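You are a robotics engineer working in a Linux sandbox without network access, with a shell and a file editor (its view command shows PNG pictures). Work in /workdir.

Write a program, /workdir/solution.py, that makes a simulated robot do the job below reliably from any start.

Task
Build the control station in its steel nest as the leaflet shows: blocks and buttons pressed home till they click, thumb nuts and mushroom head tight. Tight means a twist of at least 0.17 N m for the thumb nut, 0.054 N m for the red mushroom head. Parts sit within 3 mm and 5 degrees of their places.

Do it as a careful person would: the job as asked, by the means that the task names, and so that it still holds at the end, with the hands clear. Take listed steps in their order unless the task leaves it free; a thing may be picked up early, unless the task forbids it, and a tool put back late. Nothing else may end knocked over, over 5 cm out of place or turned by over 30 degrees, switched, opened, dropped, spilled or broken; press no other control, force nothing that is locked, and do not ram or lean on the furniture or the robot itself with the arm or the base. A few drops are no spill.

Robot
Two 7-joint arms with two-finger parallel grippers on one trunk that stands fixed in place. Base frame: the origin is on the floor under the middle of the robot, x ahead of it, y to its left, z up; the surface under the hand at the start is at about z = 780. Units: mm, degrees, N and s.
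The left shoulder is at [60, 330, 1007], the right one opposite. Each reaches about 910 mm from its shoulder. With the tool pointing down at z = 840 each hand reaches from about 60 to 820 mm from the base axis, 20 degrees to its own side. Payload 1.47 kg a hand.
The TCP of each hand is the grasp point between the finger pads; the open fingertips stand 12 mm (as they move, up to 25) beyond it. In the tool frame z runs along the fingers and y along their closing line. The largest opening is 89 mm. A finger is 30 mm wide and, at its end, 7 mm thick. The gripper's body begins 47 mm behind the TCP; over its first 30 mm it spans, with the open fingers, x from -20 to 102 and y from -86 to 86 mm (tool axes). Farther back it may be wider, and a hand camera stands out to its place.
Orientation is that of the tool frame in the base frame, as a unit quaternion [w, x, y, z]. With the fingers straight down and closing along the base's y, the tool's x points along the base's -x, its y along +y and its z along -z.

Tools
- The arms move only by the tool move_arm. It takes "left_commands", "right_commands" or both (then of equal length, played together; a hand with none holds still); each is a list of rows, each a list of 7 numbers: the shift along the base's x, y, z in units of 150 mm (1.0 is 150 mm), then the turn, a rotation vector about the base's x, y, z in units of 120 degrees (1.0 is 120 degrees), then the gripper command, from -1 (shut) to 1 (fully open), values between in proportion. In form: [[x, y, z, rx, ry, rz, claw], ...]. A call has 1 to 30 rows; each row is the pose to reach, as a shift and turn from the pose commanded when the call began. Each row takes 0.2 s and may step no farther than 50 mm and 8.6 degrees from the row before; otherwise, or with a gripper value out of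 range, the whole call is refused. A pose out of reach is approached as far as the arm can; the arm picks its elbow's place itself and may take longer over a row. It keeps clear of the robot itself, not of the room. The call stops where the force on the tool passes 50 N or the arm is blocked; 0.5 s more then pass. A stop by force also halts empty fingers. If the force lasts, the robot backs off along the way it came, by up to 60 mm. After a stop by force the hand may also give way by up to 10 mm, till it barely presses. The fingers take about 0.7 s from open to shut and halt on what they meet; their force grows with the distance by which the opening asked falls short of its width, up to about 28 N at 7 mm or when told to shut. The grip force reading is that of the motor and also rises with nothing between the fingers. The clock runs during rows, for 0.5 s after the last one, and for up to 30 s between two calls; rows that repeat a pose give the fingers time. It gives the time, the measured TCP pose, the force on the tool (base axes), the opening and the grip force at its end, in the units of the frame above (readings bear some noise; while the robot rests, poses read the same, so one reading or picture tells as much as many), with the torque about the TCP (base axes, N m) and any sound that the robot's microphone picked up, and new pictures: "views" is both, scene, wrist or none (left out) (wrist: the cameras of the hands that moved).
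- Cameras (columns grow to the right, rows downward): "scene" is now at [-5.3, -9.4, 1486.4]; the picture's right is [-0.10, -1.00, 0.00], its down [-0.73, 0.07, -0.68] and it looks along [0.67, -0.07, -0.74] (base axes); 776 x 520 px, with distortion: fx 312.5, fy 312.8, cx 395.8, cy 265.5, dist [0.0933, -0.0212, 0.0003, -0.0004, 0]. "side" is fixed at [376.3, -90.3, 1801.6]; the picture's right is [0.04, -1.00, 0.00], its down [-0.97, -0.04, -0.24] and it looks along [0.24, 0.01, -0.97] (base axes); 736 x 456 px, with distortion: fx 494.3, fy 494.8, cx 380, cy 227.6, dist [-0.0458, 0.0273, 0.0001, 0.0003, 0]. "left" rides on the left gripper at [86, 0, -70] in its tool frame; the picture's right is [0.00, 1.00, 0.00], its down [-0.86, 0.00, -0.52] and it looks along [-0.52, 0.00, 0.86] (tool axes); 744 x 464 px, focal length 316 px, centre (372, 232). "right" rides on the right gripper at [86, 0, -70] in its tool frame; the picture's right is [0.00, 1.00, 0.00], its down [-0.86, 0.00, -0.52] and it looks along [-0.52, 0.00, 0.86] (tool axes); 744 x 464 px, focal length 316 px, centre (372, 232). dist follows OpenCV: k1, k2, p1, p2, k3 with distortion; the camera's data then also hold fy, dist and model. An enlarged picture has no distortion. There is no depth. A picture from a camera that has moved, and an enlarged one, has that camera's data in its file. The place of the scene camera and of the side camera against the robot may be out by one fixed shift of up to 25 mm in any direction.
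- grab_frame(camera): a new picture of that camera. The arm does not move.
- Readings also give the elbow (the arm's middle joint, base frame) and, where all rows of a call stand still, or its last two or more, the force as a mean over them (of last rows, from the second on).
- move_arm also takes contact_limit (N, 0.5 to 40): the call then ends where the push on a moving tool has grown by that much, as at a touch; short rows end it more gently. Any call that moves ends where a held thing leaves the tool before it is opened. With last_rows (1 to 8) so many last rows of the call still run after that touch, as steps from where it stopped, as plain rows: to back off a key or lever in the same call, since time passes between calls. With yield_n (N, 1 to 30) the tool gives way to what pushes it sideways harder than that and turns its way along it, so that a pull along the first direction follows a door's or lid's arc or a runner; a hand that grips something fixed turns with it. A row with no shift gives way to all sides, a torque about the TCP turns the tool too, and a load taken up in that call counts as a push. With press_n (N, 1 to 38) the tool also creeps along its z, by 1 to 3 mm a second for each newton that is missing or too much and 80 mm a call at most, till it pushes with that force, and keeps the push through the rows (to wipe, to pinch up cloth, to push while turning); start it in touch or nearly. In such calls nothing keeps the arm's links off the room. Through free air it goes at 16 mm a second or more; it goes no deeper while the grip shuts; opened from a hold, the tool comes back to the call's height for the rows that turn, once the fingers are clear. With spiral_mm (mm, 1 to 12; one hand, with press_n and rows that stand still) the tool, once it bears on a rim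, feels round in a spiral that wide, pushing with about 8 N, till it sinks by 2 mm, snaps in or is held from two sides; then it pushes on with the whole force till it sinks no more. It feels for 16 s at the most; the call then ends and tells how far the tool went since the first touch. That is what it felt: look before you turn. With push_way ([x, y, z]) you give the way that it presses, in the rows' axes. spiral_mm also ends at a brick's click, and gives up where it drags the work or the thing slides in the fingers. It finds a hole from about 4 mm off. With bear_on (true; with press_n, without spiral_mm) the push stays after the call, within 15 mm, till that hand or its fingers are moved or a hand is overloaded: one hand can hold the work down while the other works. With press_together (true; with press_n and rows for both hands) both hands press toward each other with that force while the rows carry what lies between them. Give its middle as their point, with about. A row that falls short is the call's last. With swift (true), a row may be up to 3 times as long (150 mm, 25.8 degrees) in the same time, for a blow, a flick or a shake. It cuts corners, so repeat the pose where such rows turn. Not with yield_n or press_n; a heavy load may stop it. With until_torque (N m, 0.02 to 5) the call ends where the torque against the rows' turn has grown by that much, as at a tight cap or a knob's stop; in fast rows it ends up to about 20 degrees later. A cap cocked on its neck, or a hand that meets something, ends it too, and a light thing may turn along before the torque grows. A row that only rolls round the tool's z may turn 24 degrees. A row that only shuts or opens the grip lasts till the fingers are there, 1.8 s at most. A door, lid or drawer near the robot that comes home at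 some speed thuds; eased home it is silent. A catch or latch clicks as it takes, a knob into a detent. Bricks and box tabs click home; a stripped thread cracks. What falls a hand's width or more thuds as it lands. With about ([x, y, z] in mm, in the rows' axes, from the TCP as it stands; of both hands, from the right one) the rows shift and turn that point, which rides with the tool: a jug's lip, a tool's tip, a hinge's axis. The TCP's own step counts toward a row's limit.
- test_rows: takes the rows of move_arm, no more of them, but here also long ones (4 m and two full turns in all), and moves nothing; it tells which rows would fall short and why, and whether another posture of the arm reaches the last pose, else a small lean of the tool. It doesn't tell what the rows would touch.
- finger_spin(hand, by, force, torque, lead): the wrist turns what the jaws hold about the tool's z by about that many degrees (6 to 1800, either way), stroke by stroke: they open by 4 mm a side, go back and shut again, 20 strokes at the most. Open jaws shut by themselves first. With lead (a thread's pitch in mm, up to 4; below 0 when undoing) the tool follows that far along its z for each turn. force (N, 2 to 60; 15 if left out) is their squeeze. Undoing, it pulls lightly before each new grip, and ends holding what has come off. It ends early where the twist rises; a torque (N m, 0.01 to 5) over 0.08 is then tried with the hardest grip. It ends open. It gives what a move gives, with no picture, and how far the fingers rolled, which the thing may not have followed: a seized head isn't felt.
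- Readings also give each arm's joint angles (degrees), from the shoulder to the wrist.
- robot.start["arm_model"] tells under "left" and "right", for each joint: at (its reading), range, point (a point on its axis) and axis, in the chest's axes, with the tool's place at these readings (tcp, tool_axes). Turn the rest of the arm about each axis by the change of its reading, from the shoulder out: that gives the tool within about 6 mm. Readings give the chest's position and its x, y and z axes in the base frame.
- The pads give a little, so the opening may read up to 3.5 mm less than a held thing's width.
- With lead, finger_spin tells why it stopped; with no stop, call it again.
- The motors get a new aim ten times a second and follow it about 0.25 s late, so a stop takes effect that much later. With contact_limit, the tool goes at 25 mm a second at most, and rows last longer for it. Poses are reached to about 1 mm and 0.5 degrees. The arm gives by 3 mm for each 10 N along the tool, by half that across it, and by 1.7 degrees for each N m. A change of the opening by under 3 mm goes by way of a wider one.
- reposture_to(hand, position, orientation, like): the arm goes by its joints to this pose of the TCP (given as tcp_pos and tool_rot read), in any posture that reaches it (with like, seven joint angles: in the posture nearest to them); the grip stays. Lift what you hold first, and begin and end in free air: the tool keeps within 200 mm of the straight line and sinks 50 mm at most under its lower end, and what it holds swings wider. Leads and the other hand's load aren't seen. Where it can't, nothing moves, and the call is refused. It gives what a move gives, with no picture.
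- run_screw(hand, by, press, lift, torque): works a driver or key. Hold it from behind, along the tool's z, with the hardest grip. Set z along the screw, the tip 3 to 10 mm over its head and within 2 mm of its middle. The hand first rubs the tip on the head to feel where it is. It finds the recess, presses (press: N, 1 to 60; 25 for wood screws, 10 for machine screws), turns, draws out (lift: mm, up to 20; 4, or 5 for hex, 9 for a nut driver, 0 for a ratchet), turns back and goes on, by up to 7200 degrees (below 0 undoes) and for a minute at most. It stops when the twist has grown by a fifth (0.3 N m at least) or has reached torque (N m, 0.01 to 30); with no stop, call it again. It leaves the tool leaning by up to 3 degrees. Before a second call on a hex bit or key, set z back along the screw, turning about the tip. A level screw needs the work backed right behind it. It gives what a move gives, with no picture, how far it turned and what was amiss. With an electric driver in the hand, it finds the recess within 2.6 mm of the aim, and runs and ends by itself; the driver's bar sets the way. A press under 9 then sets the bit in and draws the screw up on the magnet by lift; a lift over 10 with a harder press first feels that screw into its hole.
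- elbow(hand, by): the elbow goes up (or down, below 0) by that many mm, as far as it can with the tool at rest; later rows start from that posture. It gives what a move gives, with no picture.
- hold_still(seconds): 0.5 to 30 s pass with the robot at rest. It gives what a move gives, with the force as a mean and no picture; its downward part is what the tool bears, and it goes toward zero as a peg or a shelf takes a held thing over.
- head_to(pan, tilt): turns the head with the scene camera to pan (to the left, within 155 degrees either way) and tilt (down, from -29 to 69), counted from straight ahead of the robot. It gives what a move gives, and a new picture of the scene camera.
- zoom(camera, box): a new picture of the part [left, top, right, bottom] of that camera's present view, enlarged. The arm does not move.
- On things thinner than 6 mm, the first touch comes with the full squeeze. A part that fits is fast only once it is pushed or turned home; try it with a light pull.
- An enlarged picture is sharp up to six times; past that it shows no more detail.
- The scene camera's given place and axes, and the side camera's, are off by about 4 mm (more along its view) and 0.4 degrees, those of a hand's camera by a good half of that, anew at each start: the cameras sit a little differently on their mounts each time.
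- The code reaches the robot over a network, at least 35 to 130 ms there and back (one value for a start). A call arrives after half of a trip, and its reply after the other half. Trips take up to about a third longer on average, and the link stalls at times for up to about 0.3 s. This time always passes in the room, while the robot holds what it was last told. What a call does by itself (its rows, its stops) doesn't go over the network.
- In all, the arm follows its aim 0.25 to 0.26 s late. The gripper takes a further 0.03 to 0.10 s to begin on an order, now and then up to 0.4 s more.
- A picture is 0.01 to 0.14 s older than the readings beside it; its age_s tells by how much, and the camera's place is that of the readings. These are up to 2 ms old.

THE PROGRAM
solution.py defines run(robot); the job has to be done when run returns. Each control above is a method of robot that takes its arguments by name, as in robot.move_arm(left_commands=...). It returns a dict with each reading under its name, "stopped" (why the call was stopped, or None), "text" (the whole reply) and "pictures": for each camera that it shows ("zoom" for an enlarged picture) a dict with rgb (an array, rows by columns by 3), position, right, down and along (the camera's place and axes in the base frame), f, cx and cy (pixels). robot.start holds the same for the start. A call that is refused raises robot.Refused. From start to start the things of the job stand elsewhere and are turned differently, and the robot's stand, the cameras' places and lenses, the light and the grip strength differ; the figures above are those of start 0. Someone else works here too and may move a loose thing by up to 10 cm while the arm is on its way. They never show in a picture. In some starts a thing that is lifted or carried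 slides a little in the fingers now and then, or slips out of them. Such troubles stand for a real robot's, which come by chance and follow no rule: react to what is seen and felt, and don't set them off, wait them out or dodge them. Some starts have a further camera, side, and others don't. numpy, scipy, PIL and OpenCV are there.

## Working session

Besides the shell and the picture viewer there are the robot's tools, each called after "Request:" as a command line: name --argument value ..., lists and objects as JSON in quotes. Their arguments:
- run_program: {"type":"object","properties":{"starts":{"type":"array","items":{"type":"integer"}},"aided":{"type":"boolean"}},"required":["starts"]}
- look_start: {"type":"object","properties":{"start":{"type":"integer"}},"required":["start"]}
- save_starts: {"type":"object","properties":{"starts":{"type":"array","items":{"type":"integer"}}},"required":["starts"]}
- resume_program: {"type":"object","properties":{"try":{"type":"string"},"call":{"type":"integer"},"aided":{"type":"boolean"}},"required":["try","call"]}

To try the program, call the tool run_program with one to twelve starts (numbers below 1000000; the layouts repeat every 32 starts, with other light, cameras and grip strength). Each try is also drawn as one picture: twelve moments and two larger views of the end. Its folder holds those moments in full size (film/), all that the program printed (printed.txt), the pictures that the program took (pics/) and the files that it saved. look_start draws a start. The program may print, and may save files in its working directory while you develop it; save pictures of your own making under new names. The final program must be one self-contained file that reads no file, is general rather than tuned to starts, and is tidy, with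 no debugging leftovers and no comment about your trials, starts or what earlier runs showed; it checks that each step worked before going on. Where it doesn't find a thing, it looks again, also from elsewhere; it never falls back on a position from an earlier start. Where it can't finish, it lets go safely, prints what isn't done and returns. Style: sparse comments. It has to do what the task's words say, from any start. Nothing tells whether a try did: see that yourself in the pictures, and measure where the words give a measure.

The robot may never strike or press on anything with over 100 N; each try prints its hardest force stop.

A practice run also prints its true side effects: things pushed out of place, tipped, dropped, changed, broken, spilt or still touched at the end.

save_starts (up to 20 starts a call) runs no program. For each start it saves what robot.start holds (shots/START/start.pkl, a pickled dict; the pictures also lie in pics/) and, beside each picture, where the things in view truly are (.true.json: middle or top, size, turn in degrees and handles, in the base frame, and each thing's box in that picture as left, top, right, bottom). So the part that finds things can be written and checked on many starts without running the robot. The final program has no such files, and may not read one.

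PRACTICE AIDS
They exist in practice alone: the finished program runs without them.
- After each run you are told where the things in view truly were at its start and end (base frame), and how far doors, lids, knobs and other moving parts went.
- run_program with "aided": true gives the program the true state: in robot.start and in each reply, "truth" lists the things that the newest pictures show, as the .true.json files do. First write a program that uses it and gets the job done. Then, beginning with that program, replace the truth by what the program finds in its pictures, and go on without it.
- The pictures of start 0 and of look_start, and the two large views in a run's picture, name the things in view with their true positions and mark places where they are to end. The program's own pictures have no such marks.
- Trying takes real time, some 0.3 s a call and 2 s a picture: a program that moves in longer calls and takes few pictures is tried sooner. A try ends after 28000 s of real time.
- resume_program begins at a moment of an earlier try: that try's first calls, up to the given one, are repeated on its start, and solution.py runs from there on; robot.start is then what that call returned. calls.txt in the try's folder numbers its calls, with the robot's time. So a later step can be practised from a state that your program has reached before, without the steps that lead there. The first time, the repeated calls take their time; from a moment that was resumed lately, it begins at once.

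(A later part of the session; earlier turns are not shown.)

```bash
cd /workdir && sed -n 1,560p solution.py
```

```text
"""Builds the control station in its nest, guided by the two hand cameras."""
import re
from collections import Counter
from functools import lru_cache
from itertools import groupby, islice, product
from operator import itemgetter

import cv2
import numpy as np
from scipy import ndimage
from scipy.spatial import KDTree
from scipy.spatial.transform import Rotation

UP = np.array([0.0, 0.0, 1.0])
TOOL_DOWN = np.diag([-1.0, 1.0, -1.0])
first = itemgetter(0)


def vec(*values):
    return np.array(values, float)


def unit(v):
    return v / np.maximum(np.linalg.norm(v, axis=-1, keepdims=True), 1e-9)


def rot(rotvec):
    return Rotation.from_rotvec(rotvec, degrees=True).as_matrix()


def rotvec_of(R):
    return Rotation.from_matrix(R).as_rotvec(degrees=True)


def about_z(angle):
    return rot([0, 0, angle])


def wrap(angle, period=360):
    return (angle + period / 2) % period - period / 2


def bearing(v):
    return np.degrees(np.arctan2(v[1], v[0]))


def angle_between(a, b):
    return np.degrees(np.arccos(np.clip(a @ b, -1, 1)))


class Pose:
    def __init__(self, p=(0, 0, 0), R=np.eye(3)):
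        self.p, self.R = np.array(p, float), R

    def __matmul__(self, other):
        return Pose(self(other.p), self.R @ other.R)

    def __call__(self, points):
        return np.asarray(points, float) @ self.R.T + self.p

    def inverse(self):
        return Pose(-self.R.T @ self.p, self.R.T)

    def shifted(self, by):
        return Pose(self.p + by, self.R)

    def raised(self, by):
        return self.shifted(by * UP)

    def at_height(self, z):
        return self.raised(z - self.p[2])

    def near(self, other, mm, degrees):
        return np.linalg.norm(self.p - other.p) < mm and np.linalg.norm(rotvec_of(self.R @ other.R.T)) < degrees

    @property
    def yaw(self):
        return bearing(self.R[:, 0])

    @property
    def tilt(self):
        return angle_between(self.R[:, 2], UP)


def upright(p, yaw=0):
    return Pose(p, about_z(yaw))


def tool_pose(p, yaw, lean=0):
    """Fingers down; the hand camera looks toward yaw, and lean swings the fingers the other way."""
    return Pose(p, about_z(yaw) @ TOOL_DOWN @ rot([0, lean, 0]))


def tool_yaw(pose):
    return bearing(pose.R[:, 1]) - 90


class Trouble(Exception):
    pass


FULL_OPENING = 89.0
ROW_UNITS = vec(150, 150, 150, 120, 120, 120)
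WRIST_REACH, WRIST_BEHIND, WRIST_ASIDE, MOST_TWIST = 636, 247, 76, 160
CAMERA = Pose([85.7, 0, -70], np.array([[0, -0.8562, -0.5167], [1, 0, 0], [0, -0.5167, 0.8562]]))
FOCAL, PICTURE = 316.2, vec(744, 464)


def tip_reach(opening):
    return np.interp(opening, [0, 20, 29, 40, 56, 72, 89], [25, 25.4, 25.1, 24.3, 22, 18.3, 12.2])


# ---------------------------------------------------------------- shapes

RED, GREEN, BLUE, YELLOW, BRASS, BLACK, STEEL, PALE, SLATE, WOOD, PLAIN = range(11)
LYING = np.array([[0.0, 0, 1], [1, 0, 0], [0, 1, 0]])


def spaced(low, high, step):
    count = max(1, int(round((high - low) / step)))
    return low + (np.arange(count) + 0.5) * (high - low) / count


def rim(radius, step):
    a = spaced(0, 2 * np.pi, min(step / max(radius, 1), 0.5))
    return np.c_[np.cos(a), np.sin(a), 0 * a]


class Shape:
    """A union of convex solids, with sample points along its edges and on its coloured faces."""

    def __init__(self, name, step=2.0, symmetry=1):
        self.name, self.step, self.symmetry = name, step, symmetry
        self.solids, self.cones, self.marks = [], [], set()
        self.edges, self.skin = np.zeros((0, 6)), np.zeros((0, 7))

    def add_edges(self, points, tangents):
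        self.edges = np.r_[self.edges, np.c_[points, np.broadcast_to(tangents, points.shape)]]

    def add_skin(self, points, normals, colour):
        rows = np.c_[points, np.broadcast_to(normals, points.shape), np.full(len(points), colour)]
        self.skin = np.r_[self.skin, rows]

    def line(self, a, b):
        a, b = vec(*a), vec(*b)
        length = np.linalg.norm(b - a)
        if length > 3:
            self.add_edges(a + np.outer(spaced(1, length - 1, self.step), unit(b - a)), unit(b - a))

    def rectangle(self, xs, ys, z):
        for i in (0, 1):
            self.line((xs[0], ys[i], z), (xs[1], ys[i], z))
            self.line((xs[i], ys[0], z), (xs[i], ys[1], z))

    def circle(self, x, y, z, radius, axes=np.eye(3)):
        out = rim(radius, min(self.step, 3))
        self.add_edges((out * radius + (x, y, z)) @ axes.T, np.cross(UP, out) @ axes.T)

    def slab(self, xs, ys, zs, colour, bevel=0.25, outline=True):
        low, high = np.sort([xs, ys, zs]).T.astype(float)
        self.solids.append(np.c_[np.r_[np.eye(3), -np.eye(3)], np.r_[high, -low]])
        for axis, (side, level) in product(range(3), ((-1, low), (1, high))):
            ticks = [[level[k]] if k == axis else spaced(low[k], high[k], self.step) for k in range(3)]
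            self.add_skin(vec(*product(*ticks)), side * np.eye(3)[axis], colour)
        if outline:
            xs, ys, zs = zip(low + bevel, high - bevel)
            for z in zs:
                self.rectangle(xs, ys, z)
            for x, y in product(xs, ys):
                self.line((x, y, zs[0]), (x, y, zs[1]))

    def cone(self, zs, radii, colour, at=(0, 0), rings=(0, 1), axes=np.eye(3)):
        slope, foot = (radii[0] - radii[-1]) / (zs[1] - zs[0]), vec(*at, zs[0])
        sides = unit(rim(1, np.pi / 12) + slope * UP)
        offsets = sides @ foot + 0.99 * radii[0] / np.hypot(1, slope)
        self.solids.append(np.c_[np.r_[sides, [UP, -UP]] @ axes.T, np.r_[offsets, zs[1], -zs[0]]])
        self.cones.append((foot, zs[1] - zs[0], radii[0], slope, axes))
        for z in spaced(*zs, self.step):
            radius = np.interp(z, zs, (radii[0], radii[-1]))
            out = rim(radius, self.step)
            self.add_skin((out * radius + (*at, z)) @ axes.T, unit(out + slope * UP) @ axes.T, colour)
        for end, radius in ((0, radii[0]), (1, radii[-1])):
            for r in spaced(0, radius, self.step):
                self.add_skin((rim(r, self.step) * r + (*at, zs[end])) @ axes.T, (2 * end - 1) * axes[:, 2], colour)
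            if end in rings:
                self.circle(*at, zs[end], radius, axes)

    def paint(self, z, inside, colour):
        x, y, height = self.skin[:, :3].T
        self.skin[(abs(height - z) < 0.3) & inside(x, y), 6] = colour
        self.marks.add(colour)

    def spot(self, x0, y0, z, radius, colour=PLAIN):
        self.paint(z, lambda x, y: np.hypot(x - x0, y - y0) < radius, colour)
        self.circle(x0, y0, z, radius)

    def label(self, xs, ys, z, colour):
        self.paint(z, lambda x, y: (xs[0] < x) & (x < xs[1]) & (ys[0] < y) & (y < ys[1]), colour)
        self.rectangle(xs, ys, z)

    def finish(self, key, sides=()):
        """Key is the colour that sets it off; sides are the other ways it can come to rest."""
        self.key = key
        self.skin = self.skin[~self.hides(self.skin[:, :3] + 0.6 * self.skin[:, 3:6], None)]
        self.cloud = np.r_[self.skin[:, :3], self.edges[:, :3]]
        self.low, self.high = self.cloud.min(0), self.cloud.max(0)
        self.middle, self.radius = (self.low + self.high) / 2, np.linalg.norm(self.high - self.low) / 2
        self.corners = vec(*product(*zip(self.low, self.high)))
        self.large, self.rests = self.radius > 50, [np.eye(3)] + [rot(side) for side in sides]
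        return self

    def resting(self, turn):
        """Its pose when turned so and set down with its middle over the origin."""
        pose = Pose(-turn @ self.middle, turn)
        return pose.raised(-pose(self.cloud)[:, 2].min())

    def hides(self, points, eye):
        """Which points are hidden from the eye by the solids, or with no eye, lie inside them."""
        hidden = np.zeros(len(points), bool)
        rays = None if eye is None else unit(eye - points)
        for planes in self.solids:
            room = planes[:, 3] - 0.45 - points @ planes[:, :3].T
            if eye is None:
                hidden |= (room > 0).all(1)
                continue
            rate = rays @ planes[:, :3].T + 1e-9
            leave = np.where(rate > 0, room / rate, 1e9).min(1)
            hidden |= leave > np.where(rate < 0, room / rate, 0).max(1).clip(0)
        return hidden

    def outline(self, eye):
        """The edge samples together with the contours of the cones as seen from the eye."""
        found = [self.edges]
        for foot, height, radius, slope, axes in self.cones:
            e = eye @ axes - foot
            cosine = (radius - slope * e[2]) / max(np.hypot(e[0], e[1]), 1e-6)
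            for side in (-1, 1) if abs(cosine) < 1 else ():
                out = about_z(bearing(e) + side * np.degrees(np.arccos(cosine)))[:, 0]
                along = UP - slope * out
                points = foot + radius * out + np.outer(spaced(0, height, self.step), along)
                found.append(np.c_[points @ axes.T, np.tile(axes @ unit(along), (len(points), 1))])
        return np.hsplit(np.vstack(found), 2)


PLACES = {GREEN: -42, BLUE: 0, RED: 42}
BLOCK_LENGTHS = {GREEN: 27, BLUE: 22, RED: 32}
STUDS = (-80, 80)
ON_SIDE, ON_END, OTHER_END, ON_HEAD = (90, 0, 0), (0, 90, 0), (0, -90, 0), (180, 0, 0)


def nest_shape():
    s = Shape("nest", 4)
    s.slab((-115, 115), (-50, 50), (0, 10), STEEL, outline=False)
    for side in (-1, 1):
        s.slab((-115, 115), (31 * side, 50 * side), (10, 18), STEEL, outline=False)
        s.slab((98 * side, 115 * side), (-31, 31), (10, 18), STEEL, outline=False)
    s.rectangle((-114.8, 114.8), (-49.8, 49.8), 17.8)
    s.rectangle((-115, 115), (-50, 50), 0.3)
    s.paint(18, lambda x, y: (abs(x) < 50) & (y < -33), PLAIN)
    s.label((55, 105), (-46, -34), 18, RED)
    s.label((-105, -55), (-46, -34), 18, GREEN)
    return s.finish(STEEL)


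def tray_shape(name, colour, holders=()):
    s = Shape(name, 4, symmetry=1 if holders else 2)
    s.slab((-137, 137), (-114.5, 114.5), (0, 4), colour, outline=False)
    for side in (-1, 1):
        s.slab((-140, 140), (114.5 * side, 117.5 * side), (0, 14), colour, outline=False)
        s.slab((137 * side, 140 * side), (-114.5, 114.5), (0, 14), colour, outline=False)
        for inset in (0.2, 2.8):
            s.line((-125, (117.5 - inset) * side, 13.7), (125, (117.5 - inset) * side, 13.7))
            s.line(((140 - inset) * side, -102, 13.7), ((140 - inset) * side, 102, 13.7))
    for at, radius in product(holders, (11.7, 15.6)):
        s.circle(*at, 10, radius)
    return s.finish(colour)


def box_shape():
    s = Shape("box", 3)
    s.slab((-95, 95), (-28, 28), (0, 4), PALE, outline=False)
    for side in (-1, 1):
        s.slab((-95, 95), (25 * side, 28 * side), (4, 30), PALE, outline=False)
        s.slab((92 * side, 95 * side), (-7.5, 7.5), (4, 13), PALE, outline=False)
        for y, z in ((27.8, 29.8), (25.1, 29.9), (27.8, 0.3)):
            s.line((-92, y * side, z), (92, y * side, z))
        for half in (-1, 1):
            s.slab((92 * side, 95 * side), (7.5 * half, 25 * half), (4, 30), PALE, outline=False)
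            for x, z in ((94.8, 29.8), (92.1, 29.9), (94.8, 0.3)):
                s.line((x * side, 10 * half, z), (x * side, 25 * half, z))
        s.cone((4, 29.5), (5.4,), PALE, at=(80 * side, 0), rings=(1,))
        s.cone((29.5, 64), (3,), PLAIN, at=(80 * side, 0), rings=())
        s.cone((64, 66), (3, 2), PLAIN, at=(80 * side, 0), rings=(1,))
    for colour, x in PLACES.items():
        half = BLOCK_LENGTHS[colour] / 2
        for side in (-1, 1):
            s.slab((x + 10.5 * side, x + 13.4 * side), (-half - 3.4, half + 3.4), (4, 11), colour, outline=False)
            s.slab((x - 10.5, x + 10.5), ((half + 0.5) * side, (half + 3.4) * side), (4, 11), colour, outline=False)
        s.rectangle((x - 13.4, x + 13.4), (-half - 3.4, half + 3.4), 11)
        s.marks.add(colour)
    return s.finish(PALE)


def cover_shape():
    s = Shape("cover", 3)
    s.slab((-95, 95), (-28, 28), (0, 22), YELLOW, bevel=0.4)
    s.skin[s.skin[:, 1] < -27.9, 6] = PLAIN
    for colour, x in PLACES.items():
        s.spot(x, 0, 22, 18.3, colour)
        s.spot(x, 0, 22, 12)
    for x in STUDS:
        s.spot(x, 0, 22, 3.25)
    return s.finish(YELLOW)


def block_shape(name, colour):
    s, half = Shape(name, symmetry=2), BLOCK_LENGTHS[colour] / 2
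    s.slab((-10, 10), (-half, half), (0, 23.5), BLACK)
    s.slab((-10, 10), (-half, half), (23.5, 32), colour)
    s.slab((-3.4, 3.4), (-3.4, 3.4), (32, 35), BLACK)
    for side in (-1, 1):
        s.cone((32, 33), (2.2,), PLAIN, at=(0, side * (half - 4.3)), rings=(1,))
    return s.finish(colour, (ON_SIDE, ON_END, ON_HEAD))


def gland_shape():
    s = Shape("gland")
    s.slab((-16, -13.2), (-10, 10), (0, 20), BLACK)
    s.slab((-13.2, -9.15), (-7, 7), (3, 17), BLACK)
    s.slab((-9.15, 6.3), (-10, 10), (0, 20), BLACK)
    s.cone((6.3, 11.8), (8.5,), STEEL, at=(0, 10), rings=(), axes=LYING)
    s.cone((11.8, 16), (8.5, 6.1), STEEL, at=(0, 10), rings=(1,), axes=LYING)
    return s.finish(BLACK, (ON_END, OTHER_END))


def nut_shape():
    s = Shape("thumb nut", symmetry=0)
    s.cone((0, 4), (7,), BRASS, rings=())
    s.cone((4, 16), (12.05,), BRASS)
    s.spot(0, 0, 16, 3.3)
    return s.finish(BRASS, (ON_SIDE, ON_HEAD))


def button_shape(name, key, *tiers):
    s = Shape(name, symmetry=0)
    s.cone((0, 10), (11,), BLACK, rings=())
    for zs, radii, colour, rings in tiers:
        s.cone(zs, radii, colour, rings=rings)
    return s.finish(key, (ON_SIDE, ON_HEAD))


def mushroom_shape():
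    s = Shape("mushroom head", symmetry=0)
    s.cone((0, 8.3), (9,), RED, rings=())
    s.cone((8.3, 18.2), (19.9,), RED)
    s.cone((18.2, 22), (19, 6), RED, rings=())
    return s.finish(RED, (ON_SIDE, ON_HEAD))


@lru_cache(None)
def finger_shape(opening):
    s, half, tip = Shape("fingers"), opening / 2, tip_reach(opening)
    for side in (-1, 1):
        s.slab((-14.5, 15), (half * side, (half + 7) * side), (tip - 38, tip - 1.5), BLACK, outline=False)
        s.slab((-8, 8), ((half + 7) * side, (half + 13) * side), (tip - 45, tip - 11), BLACK, outline=False)
        s.slab((-14, 14), (half * side, (half + 20) * side), (tip - 70, tip - 38), BLACK, outline=False)
        s.line((15, (half + 7.95) * side, tip - 35), (15, (half + 7.95) * side, tip - 3))
        s.line((15, (half + 2) * side, tip - 1.57), (15, (half + 8) * side, tip - 1.57))
        s.line((-12, half * side, tip - 1.56), (12, half * side, tip - 1.56))
        s.line((-14.43, half * side, tip - 34), (-14.43, half * side, tip - 3))
        s.line((8, (half + 13.75) * side, tip - 37), (8, (half + 13.75) * side, tip - 13))
    return s.finish(BLACK)


NEST, BOX, COVER = nest_shape(), box_shape(), cover_shape()
GLAND, NUT, MUSHROOM = gland_shape(), nut_shape(), mushroom_shape()
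TRAYS = [tray_shape("housing tray", SLATE), tray_shape("button tray", PALE, ((0, 0), (0, 72), (85, 0)))]
BLOCKS = {GREEN: block_shape("green contact block", GREEN),
          BLUE: block_shape("blue lamp block", BLUE),
          RED: block_shape("red contact block", RED)}
BUTTONS = {GREEN: button_shape("run button", GREEN, ((10, 21.2), (14.3,), PLAIN, (0, 1)),
                               ((21.2, 25.3), (11.3,), GREEN, (0, 1))),
           BLUE: button_shape("pilot lens", BLUE, ((10, 20), (14.4,), BLACK, (0,)),
                              ((20, 25), (13.1,), BLUE, (0,)), ((25, 29), (13.1, 8.9), BLUE, (0,))),
           RED: button_shape("stop actuator", BLACK, ((10, 24), (14.3,), BLACK, (0, 1)),
                             ((24, 28), (8.9,), RED, (0, 1)), ((28, 37), (4,), PLAIN, (0,)),
                             ((37, 38), (4, 3), PLAIN, (1,)))}


# ---------------------------------------------------------------- vision

BENCH_COLOUR = vec(0.62, 0.53, 0.43)


def ramp(value, low, high):
    return np.clip((value - low) / (high - low), 0, 1)


def likeness(rgb, colour):
    """How well white-balanced pixels suit a colour, from 0 to 1."""
    r, g, b = np.moveaxis(rgb, -1, 0)
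    top = rgb.max(-1)
    scale = top + 0.04
    if colour == RED:
        return ramp((r - np.maximum(g, b)) / scale, 0.24, 0.38)
    if colour == GREEN:
        return ramp((g - np.maximum(r, b)) / scale, 0.07, 0.18)
    if colour == BLUE:
        return ramp((b - np.maximum(r, g)) / scale, 0.2, 0.32)
    if colour == YELLOW:
        return ramp((np.minimum(r, g) - b) / scale + 0.2 * ramp(top, 0.75, 1), 0.22, 0.34)
    if colour == BRASS:
        return np.maximum(likeness(rgb, YELLOW), 0.7 * ramp(np.minimum(r, g), 0.8, 0.95))
    if colour == SLATE:
        return ramp((b - r) / scale, 0.15, 0.28)
    if colour == WOOD:
        return ramp(np.linalg.norm(unit(rgb) - unit(BENCH_COLOUR), axis=-1), 0.07, 0.04) * ramp(top, 0.3, 0.4)
    grey = ramp((top - rgb.min(-1)) / (top + 0.15), 0.24, 0.14)
    if colour == BLACK:
        return grey * ramp(top, 0.55, 0.36)
    if colour == STEEL:
        return grey * ramp(top, 0.72, 0.55)
    return grey * ramp(top, 0.2, 0.4)


class Thing:
    def __init__(self, shape, pose):
        self.shape, self.pose = shape, pose
        self.score, self.edge_score, self.views, self.level = 0.0, 0.0, [], True

    @property
    def middle(self):
        return self.pose(self.shape.middle)

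    @property
    def cloud(self):
        return self.pose(self.shape.cloud)

    def adopt(self, other):
        vars(self).update(vars(other))

    def hides(self, points, eye):
        hidden = np.linalg.norm(np.cross(unit(points - eye), self.middle - eye), axis=1) < self.shape.radius
        if hidden.any():
            inverse = self.pose.inverse()
            hidden[hidden] = self.shape.hides(inverse(points[hidden]), inverse(eye))
        return hidden

    def meets(self, other):
        """Whether the two cannot both be where they are taken to be."""
        if not other.shape.large:
            return np.linalg.norm(self.middle - other.middle) < 16
        core = 0.75 * self.cloud + 0.25 * self.middle
        return other.shape.hides(other.pose.inverse()(core), None).mean() > 0.1

    def covers(self, points, margin=0):
        """Which points lie over or under it."""
        outline = self.pose(self.shape.corners) if self.shape.large else self.cloud
        hull = cv2.convexHull(outline[:, :2].astype(np.float32), clockwise=False)[:, 0]
        side = unit(np.roll(hull, -1, axis=0) - hull)
        inward = np.c_[-side[:, 1], side[:, 0]]
        return (np.asarray(points)[..., :2] @ inward.T - (hull * inward).sum(1)).min(-1) > -margin


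class Lens:
    """What has been learnt of a hand camera: its error on the mount and its colour balance."""

    def __init__(self):
        self.mount, self.gain = Pose(), np.ones(3)


class View:
    """A hand camera's picture; offsets tell how its given place has differed from the tool's readings."""

    def __init__(self, picture, lens, opening, offsets):
        axes = Rotation.from_matrix(np.c_[picture["right"], picture["down"], picture["along"]])
        self.given = Pose(picture["position"] - np.median(offsets, axis=0), axes.as_matrix())
        self.tool = self.given @ CAMERA.inverse()
        self.lens, self.fingers, self.loads = lens, Thing(finger_shape(round(opening)), self.tool), []
        self.rgb, self.focal = picture["rgb"], picture["f"]
        self.centre = vec(picture["cx"], picture["cy"]) - 0.5
        self.size = vec(*self.rgb.shape[1::-1])
        self.smooth = cv2.GaussianBlur(np.sqrt(self.rgb.astype(np.float32) / 255), (0, 0), 1)

    @property
    def camera(self):
        return self.given @ self.lens.mount

    @property
    def matrix(self):
        return np.array([[self.focal, 0, self.centre[0]], [0, self.focal, self.centre[1]], [0, 0, 1]])

    def project(self, points):
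        local = self.camera.inverse()(points)
        return self.centre + self.focal * local[..., :2] / np.maximum(local[..., 2:], 1)

    def rays(self, pixels):
        return np.c_[(pixels - self.centre) / self.focal, np.ones(len(pixels))] @ self.camera.R.T

    def frames(self, points):
        pixels = self.project(points)
        return ((pixels > 2) & (pixels < self.size - 3)).all(-1)

    def sample(self, pixels):
        pixels = pixels.astype(np.float32)
        return cv2.remap(self.smooth, pixels[..., 0], pixels[..., 1], cv2.INTER_LINEAR,
                         borderMode=cv2.BORDER_REPLICATE)

    def colours(self, points):
        return self.sample(self.project(points)) ** 2 * self.lens.gain.astype(np.float32)

    def sees(self, points, others):
        seen, eye = self.frames(points), self.camera.p
        for other in (self.fingers, *self.loads, *others):
            seen[seen] = ~other.hides(points[seen], eye)
        return seen

    def outline(self, thing, others):
        """The thing's visible edge samples, and the share that they are of those facing the camera."""
        eye = thing.pose.inverse()(self.camera.p)
        points, tangents = thing.shape.outline(eye)
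        facing = ~thing.shape.hides(points, eye)
        seen = self.sees(thing.pose(points[facing]), others)
        return points[facing][seen], tangents[facing][seen], seen.mean() if len(seen) else 0

    def directions(self, points, tangents):
        along = unit(self.project(points + 0.5 * tangents) - self.project(points))
        return along, np.c_[-along[:, 1], along[:, 0]]

    def match(self, points, tangents, reach):
        """For each edge sample the nearest strong edge: its plane through the camera, and its strength."""
        pixels, (along, across) = self.project(points), self.directions(points, tangents)
        scale = np.maximum(reach * self.focal / np.linalg.norm(points - self.camera.p, axis=1), 1.5)[:, None]
        span = int(np.clip(scale.max(), 3, 40)) + 2
        steps = np.arange(-span, span + 1)
        line = pixels[:, None] + steps[:, None] * across[:, None]
        profile = sum(self.sample(line + shift * along[:, None]) for shift in (-2, 0, 2)) / 3
        slope = np.linalg.norm(profile[:, 2:] - profile[:, :-2], axis=2)
        before, here, after = slope[:, :-2], slope[:, 1:-1], slope[:, 2:]
        offset = steps[2:-2] + 0.5 * (before - after) / np.minimum(before - 2 * here + after, -1e-6)
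        peak = (here >= after) & (here > before) & (abs(offset) < scale)
        merit = peak * np.minimum(here, 0.12) * np.exp(-2 * (steps[2:-2] / scale) ** 2)
        best = np.arange(len(points)), merit.argmax(1)
        found = pixels + (offset[best] * peak[best])[:, None] * across
        planes = unit(np.cross(self.rays(found), self.rays(found + along)))
        return planes, peak[best] * ramp(here[best], 0.012, 0.07)

    def noise(self, point):
        return np.hypot(0.2, 0.5 * np.linalg.norm(point - self.camera.p) / self.focal)

    def colour_scores(self, thing, others, shifts=np.zeros((1, 3)), samples=1200):
        """How well the thing's colours agree with the picture, for each shift of the thing."""
        skin = thing.shape.skin[thing.shape.skin[:, 6] != PLAIN]
        skin = skin[::1 + len(skin) // samples]
        skin = skin[(unit(thing.pose.inverse()(self.camera.p) - skin[:, :3]) * skin[:, 3:6]).sum(1) > 0.3]
        skin = skin[self.sees(thing.pose(skin[:, :3]), [thing, *others])]
        if len(skin) < 10:
            return np.zeros(len(shifts))
        rgb = self.colours(thing.pose(skin[:, :3]) + shifts[:, None])
        colours, counts = np.unique(skin[:, 6], return_counts=True)
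```

```bash
cd /workdir && sed -n 561,1060p solution.py
```

```text
        suits = [likeness(rgb[:, skin[:, 6] == colour], colour).mean(1) + 0.02 for colour in colours]
        return np.exp(np.average(np.log(suits), axis=0, weights=np.sqrt(counts)))

    def judge(self, thing, others):
        """How much of the thing is in view, and how well its edges and its colours agree with the picture."""
        points, tangents, share = self.outline(thing, others)
        if len(points) < 10:
            return 0, 0, 0
        points, tolerance = thing.pose(points), 2 * self.noise(thing.middle)
        planes, strength = self.match(points, tangents @ thing.pose.R.T, 2 * tolerance)
        miss = ((points - self.camera.p) * planes).sum(1)
        return share, np.mean(strength * np.exp(-0.5 * (miss / tolerance) ** 2)), self.colour_scores(thing, others)[0]

    def scan(self, thing, others, shifts):
        """A rough score for each shift of the thing."""
        points, tangents, share = self.outline(thing, others)
        if len(points) < 10:
            return np.zeros(len(shifts))
        points = thing.pose(points)
        across = self.directions(points, tangents @ thing.pose.R.T)[1]
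        across *= 1.3 * self.focal / np.linalg.norm(thing.middle - self.camera.p)
        pixels = self.project(points + shifts[:, None])
        contrast = np.linalg.norm(self.sample(pixels + across) - self.sample(pixels - across), axis=2)
        return share * ramp(contrast, 0.02, 0.12).mean(1) * self.colour_scores(thing, others, shifts, 400)


def showing(thing, views, most):
    """The views that hold most of the thing, nearest first."""
    corners = thing.pose(thing.shape.corners)
    shares = [view.frames(corners).mean() for view in views]
    ranks = [np.linalg.norm(view.camera.p - thing.middle) - 600 * share for view, share in zip(views, shares)]
    return [views[i] for i in np.argsort(ranks)[:most] if shares[i] > 0 or len(views) <= most]


def judge(thing, views, others=()):
    """How well it agrees with the views in all, and in its edges alone."""
    shares, edges, colours = vec(*[view.judge(thing, others) for view in views], (1e-6, 0, 0)).T
    weights = shares ** 2 * (edges * colours + 0.1)
    return np.average(edges * colours, weights=weights) * (shares.max() > 0.2), np.average(edges, weights=weights)


def nudged(pose, by, pivot):
    turn = rot(by[3:])
    return Pose(pivot + by[:3] + turn @ (pose.p - pivot), turn @ pose.R)


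def edge_equations(view, pose, outline, reach, pivot):
    """Weighted linear equations for the shift and turn that bring the outline onto the picture's edges."""
    points = pose(outline[0])
    planes, strength = view.match(points, outline[1] @ pose.R.T, reach)
    slopes = np.c_[planes, np.radians(np.cross(points - pivot, planes))]
    return slopes, ((view.camera.p - points) * planes).sum(1), strength / (3 * view.noise(pivot)) ** 2


def solve(slopes, misses, weights, prior, drift, reach):
    step = np.zeros(len(prior))
    for width in (reach / 2, reach / 3, reach / 4):
        weighted = slopes.T * weights / (1 + ((misses - slopes @ step) / width) ** 2)
        step = np.linalg.solve(weighted @ slopes + prior, weighted @ misses - prior @ drift)
    return step


def fit(thing, views, spread, others=(), reaches=(4, 2.5, 1.5, 1), axes=np.eye(3)):
    """Refines a pose on the edges; spread is how far it may be off, in mm and degrees, along the axes."""
    frame = np.kron(np.eye(2), axes)
    prior, drift = frame @ np.diag(vec(*spread) ** -2) @ frame.T, np.zeros(6)
    thing = Thing(thing.shape, thing.pose)
    for reach in reaches:
        outlines = [(view, view.outline(thing, others)) for view in views]
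        rows = [edge_equations(view, thing.pose, outline, reach, thing.middle)
                for view, outline in outlines if len(outline[0]) > 5]
        if rows:
            step = solve(*map(np.concatenate, zip(*rows)), prior, drift, reach)
            thing.pose, drift = nudged(thing.pose, step, thing.middle), drift + step
    (thing.score, thing.edge_score), thing.views = judge(thing, views, others), list(views)
    return thing


def likely_poses(thing, views, others, count=5):
    """The best of all turns and of the shifts close by."""
    shape, shifts = thing.shape, vec(*product(np.arange(-10, 11, 1.4), np.arange(-10, 11, 1.4), [0]))
    period = 360 if thing.pose.tilt > 15 else 360 / shape.symmetry if shape.symmetry else 1
    found = []
    for yaw in np.arange(0, period, 12):
        turned = Thing(shape, nudged(thing.pose, vec(0, 0, 0, 0, 0, yaw), thing.middle))
        scores = sum(view.scan(turned, others, shifts) for view in views)
        found.append((scores.max(), turned.pose.shifted(shifts[scores.argmax()])))
    return [pose for _, pose in sorted(found, key=first, reverse=True)[:count]]


def best(things):
    return max(things, key=lambda thing: thing.score)


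def plainer(level, free):
    """The fit with fewer liberties, unless the other is clearly better."""
    free.level = False
    return free if free.edge_score > level.edge_score + 0.08 else level


class Overhead:
    """The pictures laid over each other on level planes, where shapes can be matched from above."""

    CELL = 2.0

    def __init__(self, views, low, high):
        self.views, self.layers, self.planes = views, {}, {}
        self.grid = np.stack(np.meshgrid(*map(np.arange, low, high, [self.CELL] * 2), indexing="ij"), -1)

    def layer(self, colour, z):
        if z not in self.planes:
            points = np.dstack([self.grid, np.full(self.grid.shape[:2], z)])
            frames = [(view, view.frames(points)) for view in self.views]
            self.planes[z] = [(seen, view.colours(points)[seen].astype(np.float16)) for view, seen in frames]
        if (colour, z) not in self.layers:
            total, count = np.zeros((2, *self.grid.shape[:2]), np.float32)
            for seen, rgb in self.planes[z]:
                total[seen] += likeness(rgb.astype(np.float32), colour)
                count += seen
            self.layers[colour, z] = total / np.maximum(count, 1)
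        return self.layers[colour, z]

    @staticmethod
    def stencil(shape, rest):
        """Samples of the top faces, colour by colour, and last of the surroundings."""
        points, colours = rest(shape.skin[:, :3]), shape.skin[:, 6]
        top = (shape.skin[:, 3:6] @ rest.R[2] > 0.5) & (colours != PLAIN)
        top[top] = ~Thing(shape, rest).hides(points[top], 2000 * UP)
        groups = [(int(colour), points[top & (colours == colour)]) for colour in np.unique(colours[top])]
        groups = [(colour, own[np.random.default_rng(0).permutation(len(own))[:60 // len(groups)]])
                  for colour, own in groups if len(own) > 0.08 * top.sum() or colour in shape.marks]
        outward = rim(1, 0.3)
        border = points[np.argmax(points @ (outward + 0.3 * UP).T, axis=0)]
        return groups + [(shape.key, border + 6 * outward)]

    def proposals(self, shape, turned, floor, count, taken=()):
        rest = shape.resting(turned).raised(floor)
        period = 360 if rest.tilt > 1 else 360 / shape.symmetry if shape.symmetry else 1
        pad, size = int(shape.radius / self.CELL) + 6, self.grid.shape[:2]
        groups = [(points, [(colour, 6 * round(z / 6)) for z in points[:, 2]])
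                  for colour, points in self.stencil(shape, rest)]
        layers = {key: np.pad(self.layer(*key), pad) for key in {key for _, keys in groups for key in keys}}
        best, best_yaw = np.zeros((2, *size), np.float32)
        for yaw in np.arange(0, period, np.clip(400 / shape.radius, 4, 15)):
            means = []
            for points, keys in groups:
                cells = np.round(points @ about_z(yaw).T / self.CELL).astype(int) + pad
                means.append(sum(layers[key][i:i + size[0], j:j + size[1]]
                                 for (i, j, _), key in zip(cells, keys)) / len(keys))
            total = np.prod(means[:-1], axis=0) ** (1 / len(means[:-1])) * (1 - 0.9 * means[-1])
            best_yaw[total > best] = yaw
            best = np.maximum(best, total)
        peaks = np.argwhere((best == ndimage.maximum_filter(best, 9)) & (best > 0.1))
        peaks = peaks[np.argsort(-best[tuple(peaks.T)])]
        for other in taken:
            peaks = peaks[~other.covers(self.grid[tuple(peaks.T)])]
        poses = []
        for i, j in peaks:
            pose = upright((*self.grid[i, j], 0), best_yaw[i, j]) @ rest
            if len(poses) < count and all(np.linalg.norm(pose.p - other.p) > 8 for other in poses):
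                poses.append(pose)
        return poses


def calibrate(close_ups, views=(), things=(), reaches=(3, 2, 1.5, 1)):
    """Fits the cameras on their mounts to the fingers and to things that stand level; gives how far these rose."""
    lenses, things = [view.lens for view in close_ups], [Thing(thing.shape, thing.pose) for thing in things]
    heights = vec(*[0] * 6 * len(lenses), *[0, 0, 8, 0, 0, 0] * len(things))
    spreads = vec(*[3, 3, 3, 0.6, 0.6, 0.6] * len(lenses), *[4, 4, 0.3, 0.2, 0.2, 4] * len(things))
    prior, drift = np.linalg.inv(np.diag(spreads ** 2) + np.outer(heights, heights)), np.zeros(len(spreads))
    drift[:6 * len(lenses)] = np.ravel([(lens.mount.p, rotvec_of(lens.mount.R)) for lens in lenses])
    sights = [(view, view.fingers, None) for view in close_ups]
    sights += [(view, thing, 6 * i) for view in views for i, thing in enumerate(things, len(lenses))
               if view.frames(thing.pose(thing.shape.corners)).any()]
    for reach in reaches:
        rows = [(np.zeros((1, len(prior))), [0], [0])]
        for view, thing, column in sights:
            outline, camera = view.outline(thing, [other for other in things if other is not thing]), view.camera
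            if len(outline[0]) > 5:
                slopes, misses, weights = edge_equations(view, thing.pose, outline, reach, thing.middle)
                turns = slopes[:, 3:] + np.radians(np.cross(thing.middle - camera.p, slopes[:, :3]))
                wide, own = np.zeros((len(slopes), len(prior))), 6 * lenses.index(view.lens)
                wide[:, own:own + 6] = -np.c_[slopes[:, :3] @ camera.R, turns @ camera.R]
                if column:
                    wide[:, column:column + 6] = slopes
                rows.append((wide, misses, weights))
        step = solve(*map(np.concatenate, zip(*rows)), prior, drift, reach)
        drift += step
        for lens, by in zip(lenses, step.reshape(-1, 6)):
            lens.mount = lens.mount @ Pose(by[:3], rot(by[3:]))
        for thing, by in zip(things, step.reshape(-1, 6)[len(lenses):]):
            thing.pose = nudged(thing.pose, by, thing.middle)
    return np.median(drift[heights > 0]) if things else 0


def calibrate_on_fingers(close_up):
    """Fits a camera's place to its own fingers; gives how well their edges then agree."""
    trials = []
    for shift in product((-4, 0, 4), (-4, 0, 4), (-8, -4, 0, 4, 8)):
        close_up.lens.mount = Pose(shift)
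        calibrate([close_up])
        trials.append((*judge(close_up.fingers, [close_up]), close_up.lens.mount))
    _, edge_score, close_up.lens.mount = max(trials, key=first)
    return edge_score


def balance(lens, views):
    """Takes the commonest colour in the pictures for the bench's."""
    rgb = np.vstack([view.smooth[::8, ::8].reshape(-1, 3) ** 2 for view in views]) + 0.01
    ratios = np.log(rgb[:, [0, 2]] / rgb[:, [1]])
    wood = (ratios[:, 0] - ratios[:, 1] > 0.18) & (ratios[:, 0] - ratios[:, 1] < 0.7) & (rgb[:, 1] > 0.2)
    lens.gain = BENCH_COLOUR / np.median(rgb[wood if wood.mean() > 0.1 else slice(None)], axis=0)


def stereo_points(one, other):
    """Points on the edges in the scene, from two views side by side."""
    base = other.camera.p - one.camera.p
    across = unit(base)
    down = unit(np.cross(one.camera.R[:, 2], across))
    axes, focal, depths = np.c_[across, down, np.cross(across, down)], 0.7 * one.focal, 112
    corners = one.rays(vec(*product((0, 1), (0, 1))) * one.size) @ axes
    corners = focal * corners[:, :2] / corners[:, 2:]
    centre = vec(depths, 0) - corners.min(0)
    matrix = np.array([[focal, 0, centre[0]], [0, focal, centre[1]], [0, 0, 1]])
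    size = tuple(int(v) for v in centre + corners.max(0))
    left, right = [cv2.warpPerspective(view.rgb, matrix @ axes.T @ view.camera.R @ np.linalg.inv(view.matrix), size)
                   for view in (one, other)]
    disparity = cv2.StereoSGBM_create(0, depths, 5, 600, 2400, 1, 31, 12, 100, 2).compute(left, right) / 16
    filled = [cv2.erode((image.max(2) > 0).astype(np.uint8), np.ones((9, 9))) for image in (left, right)]
    grey = cv2.GaussianBlur(left.astype(np.float32), (0, 0), 1)
    textured = abs(cv2.Sobel(grey, cv2.CV_32F, 1, 0)).max(2) > 24
    v, u = np.nonzero(textured & (disparity > 16) & (filled[0] > 0))
    d = disparity[v, u]
    both = filled[1][v, (u - d).astype(int).clip(0)] > 0
    rays = np.c_[u, v, np.ones(len(u))] @ np.linalg.inv(matrix).T @ axes.T
    return (one.camera.p + rays * (focal * np.linalg.norm(base) / d)[:, None])[both]


def solid_points(views, floor):
    """Stereo points over the floor from pairs of views, thinned, and kept where most views show an edge."""
    points = np.vstack([stereo_points(*pair) for pair in zip(views[::2], views[1::2])])
    cells, counts = np.unique(np.round(points[points[:, 2] > floor] / 4), axis=0, return_counts=True)
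    points = 4 * cells[counts > 3]
    votes = np.zeros(len(points))
    for view in views:
        framed = view.frames(points)
        contrast = cv2.morphologyEx(view.smooth, cv2.MORPH_GRADIENT, np.ones((7, 7))).max(2)
        u, v = view.project(points[framed]).round().astype(int).T
        votes[framed] += np.where(contrast[v, u] > 0.04, 1, -2)
    return points[votes > 0]


def without_strays(points):
    return points[KDTree(points).query_ball_point(points, 9, return_length=True) > 5]


# ---------------------------------------------------------------- arms

class Arm:
    def __init__(self, robot, name, sounds):
        self.robot, self.name, self.sounds = robot, name, sounds
        self.side = 1 if name == "left" else -1
        self.shoulder = vec(*robot.start["chest position"]) + (60, 330 * self.side, 0)
        self.rest = tool_pose([330, 430 * self.side, 1090], -90 * self.side)
        self.lens, self.camera_offsets = Lens(), []
        self.claw, self.held, self.tried = FULL_OPENING, None, Counter()
        self.read(robot.start)

    def call(self, control, **arguments):
        try:
            reply = getattr(self.robot, control)(**arguments)
        except self.robot.Refused as refusal:
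            raise Trouble(f"the robot refused: {refusal}") from refusal
        self.sounds += re.findall(r"\b(?:snap|pop)\b", reply["text"])
        return reply

    def read(self, reply, aim=None):
        """Takes in the readings, and averages them into an estimate of the commanded pose."""
        w, x, y, z = reply[self.name + "_tool_rot"]
        self.pose = Pose(reply[self.name + "_tcp_pos"], Rotation.from_quat([x, y, z, w]).as_matrix())
        self.force = vec(*reply[self.name + "_contact_force"])
        self.torque = vec(*reply[self.name + "_wrist_torque"])
        self.elbow = vec(*reply[self.name + "_elbow"])
        self.width = reply[self.name + "_gripper_width"]
        *_, bend, twist = reply[self.name + "_joint angles"]
        self.wrist_flipped, self.twist = bend < 0, self.side * twist
        self.stopped = reply["stopped"] or ""
        if aim is None or self.stopped or not self.pose.near(aim, 3, 1.5):
            self.aim, self.trust = self.pose, 1
            return
        self.trust = min(self.trust + 1, 4)
        turn = rot(rotvec_of(self.pose.R @ aim.R.T) / self.trust)
        self.aim = Pose(aim.p + (self.pose.p - aim.p) / self.trust, turn @ aim.R)

    @property
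    def load(self):
        return Thing(self.held.shape, self.pose @ self.held.pose)

    def posture(self, pose):
        """With the elbow up: the distance from shoulder to wrist, and the wrist's twist and bend."""
        z = pose.R[:, 2]
        out = pose.p - WRIST_BEHIND * z - self.shoulder
        forearm = unit(unit(out) - 0.9 * UP * np.sqrt(max(0, 1 - (np.linalg.norm(out) / 725) ** 2)))
        aside = unit(forearm - (forearm @ z) * z)
        twist = np.degrees(np.arctan2(aside @ pose.R[:, 1], aside @ pose.R[:, 0]))
        return np.linalg.norm(out - WRIST_ASIDE * aside), twist, angle_between(forearm, z)

    def strain(self, pose):
        """Zero for an easy pose, infinite for one out of reach."""
        stretch, twist, bend = self.posture(pose)
        if not 200 < stretch < WRIST_REACH or abs(twist) > MOST_TWIST or bend < 12 or pose.p[0] < 280:
            return np.inf
        return max(0, stretch - 600) / 15 + max(0, abs(twist) - 130) / 20 + abs(twist) / 400 + max(0, 28 - bend) / 6

    def unwound_yaw(self, pose, twist):
        nominal = twist + 180 + bearing(pose.p - self.shoulder)
        return nominal + wrap(tool_yaw(pose) - nominal)

    def path(self, goals, step=45, turn=8):
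        """Poses along straight lines that turn the way the wrist allows."""
        pose, poses = self.aim, []
        yaw = self.unwound_yaw(pose, self.twist)
        for goal in goals:
            if poses and goal.near(pose, 0.1, 0.1):
                continue
            small = goal.near(pose, 100, 20)
            swing = wrap(tool_yaw(goal) - yaw) if small else self.unwound_yaw(goal, self.posture(goal)[1]) - yaw
            tilt = rotvec_of(about_z(-swing) @ goal.R @ pose.R.T)
            count = int(1 + max(np.linalg.norm(goal.p - pose.p) / step, (abs(swing) + np.linalg.norm(tilt)) / turn))
            for t in np.arange(1, count + 1) / count:
                poses.append(Pose(pose.p + t * (goal.p - pose.p), about_z(t * swing) @ rot(t * tilt) @ pose.R))
            pose, yaw = goal, yaw + swing
        return poses

    def send(self, shifts, aim=None, claws=None, **options):
        claws = np.broadcast_to(self.claw if claws is None else claws, len(shifts))
        rows = np.c_[vec(*shifts) / ROW_UNITS, np.clip(2 * claws / FULL_OPENING - 1, -1, 1)]
        self.read(self.call("move_arm", **{self.name + "_commands": rows.tolist()}, **options), aim)
        if self.held and self.width < 10:
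            raise Trouble("it slipped out of the fingers")

    def play(self, poses, **options):
        """Runs the poses as rows; False if the robot stopped on the way."""
        while poses:
            shifts = []
            for pose in poses[:30]:
                turn = rotvec_of(pose.R @ self.aim.R.T)
                if np.linalg.norm(turn) > 150 and shifts:
                    break
                shifts.append((*pose.p - self.aim.p, *turn))
            self.send(shifts, poses[len(shifts) - 1], **options)
            if self.stopped:
                return False
            poses = poses[len(shifts):]
            if poses and not poses[0].near(self.aim, 49.5, 8.5):
                poses = self.path(poses[:1]) + poses[1:]
        return True

    def move(self, *goals, step=45):
        poses = self.path(goals, step)
        if not self.play(poses + poses[-1:]):
            raise Trouble("the arm was stopped: " + self.stopped)

    def reaches(self, *goals):
        rows = [[*(vec(*goal.p - self.aim.p, *rotvec_of(goal.R @ self.aim.R.T)) / ROW_UNITS).tolist(), 1] for goal in goals]
        return "every row is in reach" in self.call("test_rows", **{self.name + "_commands": rows})["text"]

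    def settle(self, goal, mm=0.4, tries=3):
        for _ in range(tries):
            self.move(goal, step=20)
            if np.linalg.norm((self.pose.p - goal.p)[:2]) < mm:
                break

    def feel(self, goal, force):
        """Moves till it touches something; True if it did."""
        return not self.play(self.path([goal], 5), contact_limit=force)

    def press(self, force, rows=6, slide=(0, 0)):
        self.send([[*slide, 0, 0, 0, 0]] * rows, press_n=force, push_way=[0, 0, -1])

    def grip(self, opening):
        self.claw = opening
        self.send([[0] * 6] * 2, self.aim)

    def ease_shut(self, opening, rows):
        """Shuts the fingers slowly, while the hand gives way to what they meet."""
        claws, self.claw = np.linspace(self.claw, opening, rows), opening
        self.send([[0] * 6] * rows, claws=claws, yield_n=1)

    def turn(self, degrees, about, step=23.5, **options):
        """Turns clockwise round an upright axis through a point; an upright tool just rolls."""
        rolls = self.aim.tilt > 175
        axis, step, pivot = (self.aim.R[:, 2], step, self.aim.p) if rolls else (-UP, 8, about)
        turns = np.outer(np.linspace(0, degrees, int(np.ceil(abs(degrees) / step)) + 1)[1:], axis)
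        if not rolls:
            options["about"] = (about - self.aim.p).tolist()
        self.send([(0, 0, 0, *turn) for turn in turns], nudged(self.aim, vec(0, 0, 0, *turns[-1]), pivot), **options)

    def take_posture(self, pose):
        x, y, z, w = Rotation.from_matrix(pose.R).as_quat()
        like = [-self.side * bearing(pose.p - self.shoulder), 0, 0, 110, 0, 65, self.side * self.posture(pose)[1]]
        self.read(self.call("reposture_to", hand=self.name, position=pose.p.tolist(),
                            orientation=[float(v) for v in (w, x, y, z)], like=[float(v) for v in like]))

    @property
    def elbow_aside(self):
        wrist = self.pose.p - WRIST_BEHIND * self.pose.R[:, 2]
        return abs((self.elbow - self.shoulder) @ unit(np.cross(UP, wrist - self.shoulder)))

    def lift_elbow(self):
        self.read(self.call("elbow", hand=self.name, by=200), self.aim)

    def view(self, box):
        picture = self.call("zoom", camera=self.name, box=[int(round(v)) for v in box])["pictures"]["zoom"]
        self.camera_offsets.append(picture["position"] - self.pose(CAMERA.p))
        return View(picture, self.lens, self.width, self.camera_offsets)

    def look(self, *clouds, margin=14):
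        """An enlarged picture that holds these points."""
        local = (self.pose @ CAMERA @ self.lens.mount).inverse()(np.vstack(clouds))
        pixels = PICTURE / 2 + FOCAL * local[:, :2] / np.maximum(local[:, 2:], 20)
        low, high = np.clip(pixels.min(0) - margin, 0, PICTURE), np.clip(pixels.max(0) + margin, 0, PICTURE)
        half = PICTURE / 2 * np.clip(((high - low) / PICTURE).max(), 1 / 4, 1)
        middle = np.clip((low + high) / 2, half, PICTURE - half)
        return self.view([*(middle - half), *(middle + half)])


# ---------------------------------------------------------------- the bench

FIXTURES = [NEST, *TRAYS]
PARTS = [BOX, COVER, MUSHROOM, *BLOCKS.values(), *BUTTONS.values(), NUT, NUT, GLAND, GLAND]
WORK_AREA = (280, -600), (880, 680)
CERTAIN, SURE, DOUBTFUL = 0.6, 0.42, 0.28
STANDING, FALLEN, LEANING = range(3)
LEANS = [rot(angle * axis) for angle, axis in product((25, 50, 70), np.eye(3)[:2])]
RIM_WIDTHS = (2.6, 0), (-2.6, 0), (0, 2.6), (0, -2.6)


class Bench:
    """Where the things of the job are, and what else is in the way."""

    def __init__(self):
        self.height = 780.0
        self.fixed, self.loose, self.built, self.refuted = [], [], [], []
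        self.clutter, self.bare = np.zeros((0, 3)), np.zeros((0, 3))

    @property
    def things(self):
        return self.fixed + self.loose + self.built

    def missing(self):
        shapes = FIXTURES + PARTS
        for thing in self.things:
            shapes.remove(thing.shape)
        return shapes

    def placed(self, shape):
        return next(thing for thing in self.fixed + self.built if thing.shape is shape)

    def floor(self, point):
        in_tray = any(thing.shape in TRAYS and thing.covers(point, -2) for thing in self.fixed)
        return self.height + 4 * in_tray

    def around(self, thing):
        return [other for other in self.things if other is not thing
                and np.linalg.norm(other.middle - thing.middle) < other.shape.radius + thing.shape.radius + 50]

    def obstacles(self, without):
        points = np.vstack([self.clutter, *[thing.cloud for thing in self.things if thing not in without]])
        return points[points[:, 2] > self.height + 5.5]

    def laid(self, thing):
        """The thing lying flat on the face that is nearest to the bench."""
        ups = [thing.pose.R @ rest[2] for rest in thing.shape.rests]
        up = max(ups, key=lambda v: v[2])
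        pose = nudged(thing.pose, np.r_[0, 0, 0, unit(np.cross(up, UP)) * angle_between(up, UP)], thing.middle)
        floor = self.height if thing.shape in FIXTURES else self.floor(thing.middle)
        return Thing(thing.shape, pose.raised(floor - pose(thing.shape.cloud)[:, 2].min()))

    def refined(self, thing, views, others, reaches=(3, 2, 1.2)):
        """Fits the thing as it would stand on the bench, or else as it may lean on something."""
        level = fit(self.laid(thing), views, (4, 4, 0.1, 0.1, 0.1, 10), others, reaches)
        if thing.shape in TRAYS:
            slips = [Thing(thing.shape, level.pose @ Pose([x, y, 0])) for x, y in RIM_WIDTHS]
            return best([level] + [fit(slip, views, (2, 2, 0.1, 0.1, 0.1, 1), others, (1.5, 1)) for slip in slips])
        return plainer(level, fit(thing, views, (4, 4, 3, 6, 6, 10), others, reaches))

    def best_turned(self, thing, views):
        shape, others = thing.shape, self.around(thing)
        if shape.large:
            poses = [thing.pose @ Pose(R=about_z(yaw)) for yaw in range(0, 360 // shape.symmetry, 180)]
        else:
            laid = self.laid(thing)
            poses = likely_poses(laid if laid.pose.near(thing.pose, 10, 15) else thing, views, others)
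        return best(self.refined(Thing(shape, pose), views, others, (4, 3, 2, 1.2)) for pose in poses)

    def has_room(self, thing):
        return thing.shape.large or not any(thing.meets(other) for other in self.around(thing) if other.shape not in TRAYS)

    def candidates(self, shape, overhead, rests, floors, count):
```

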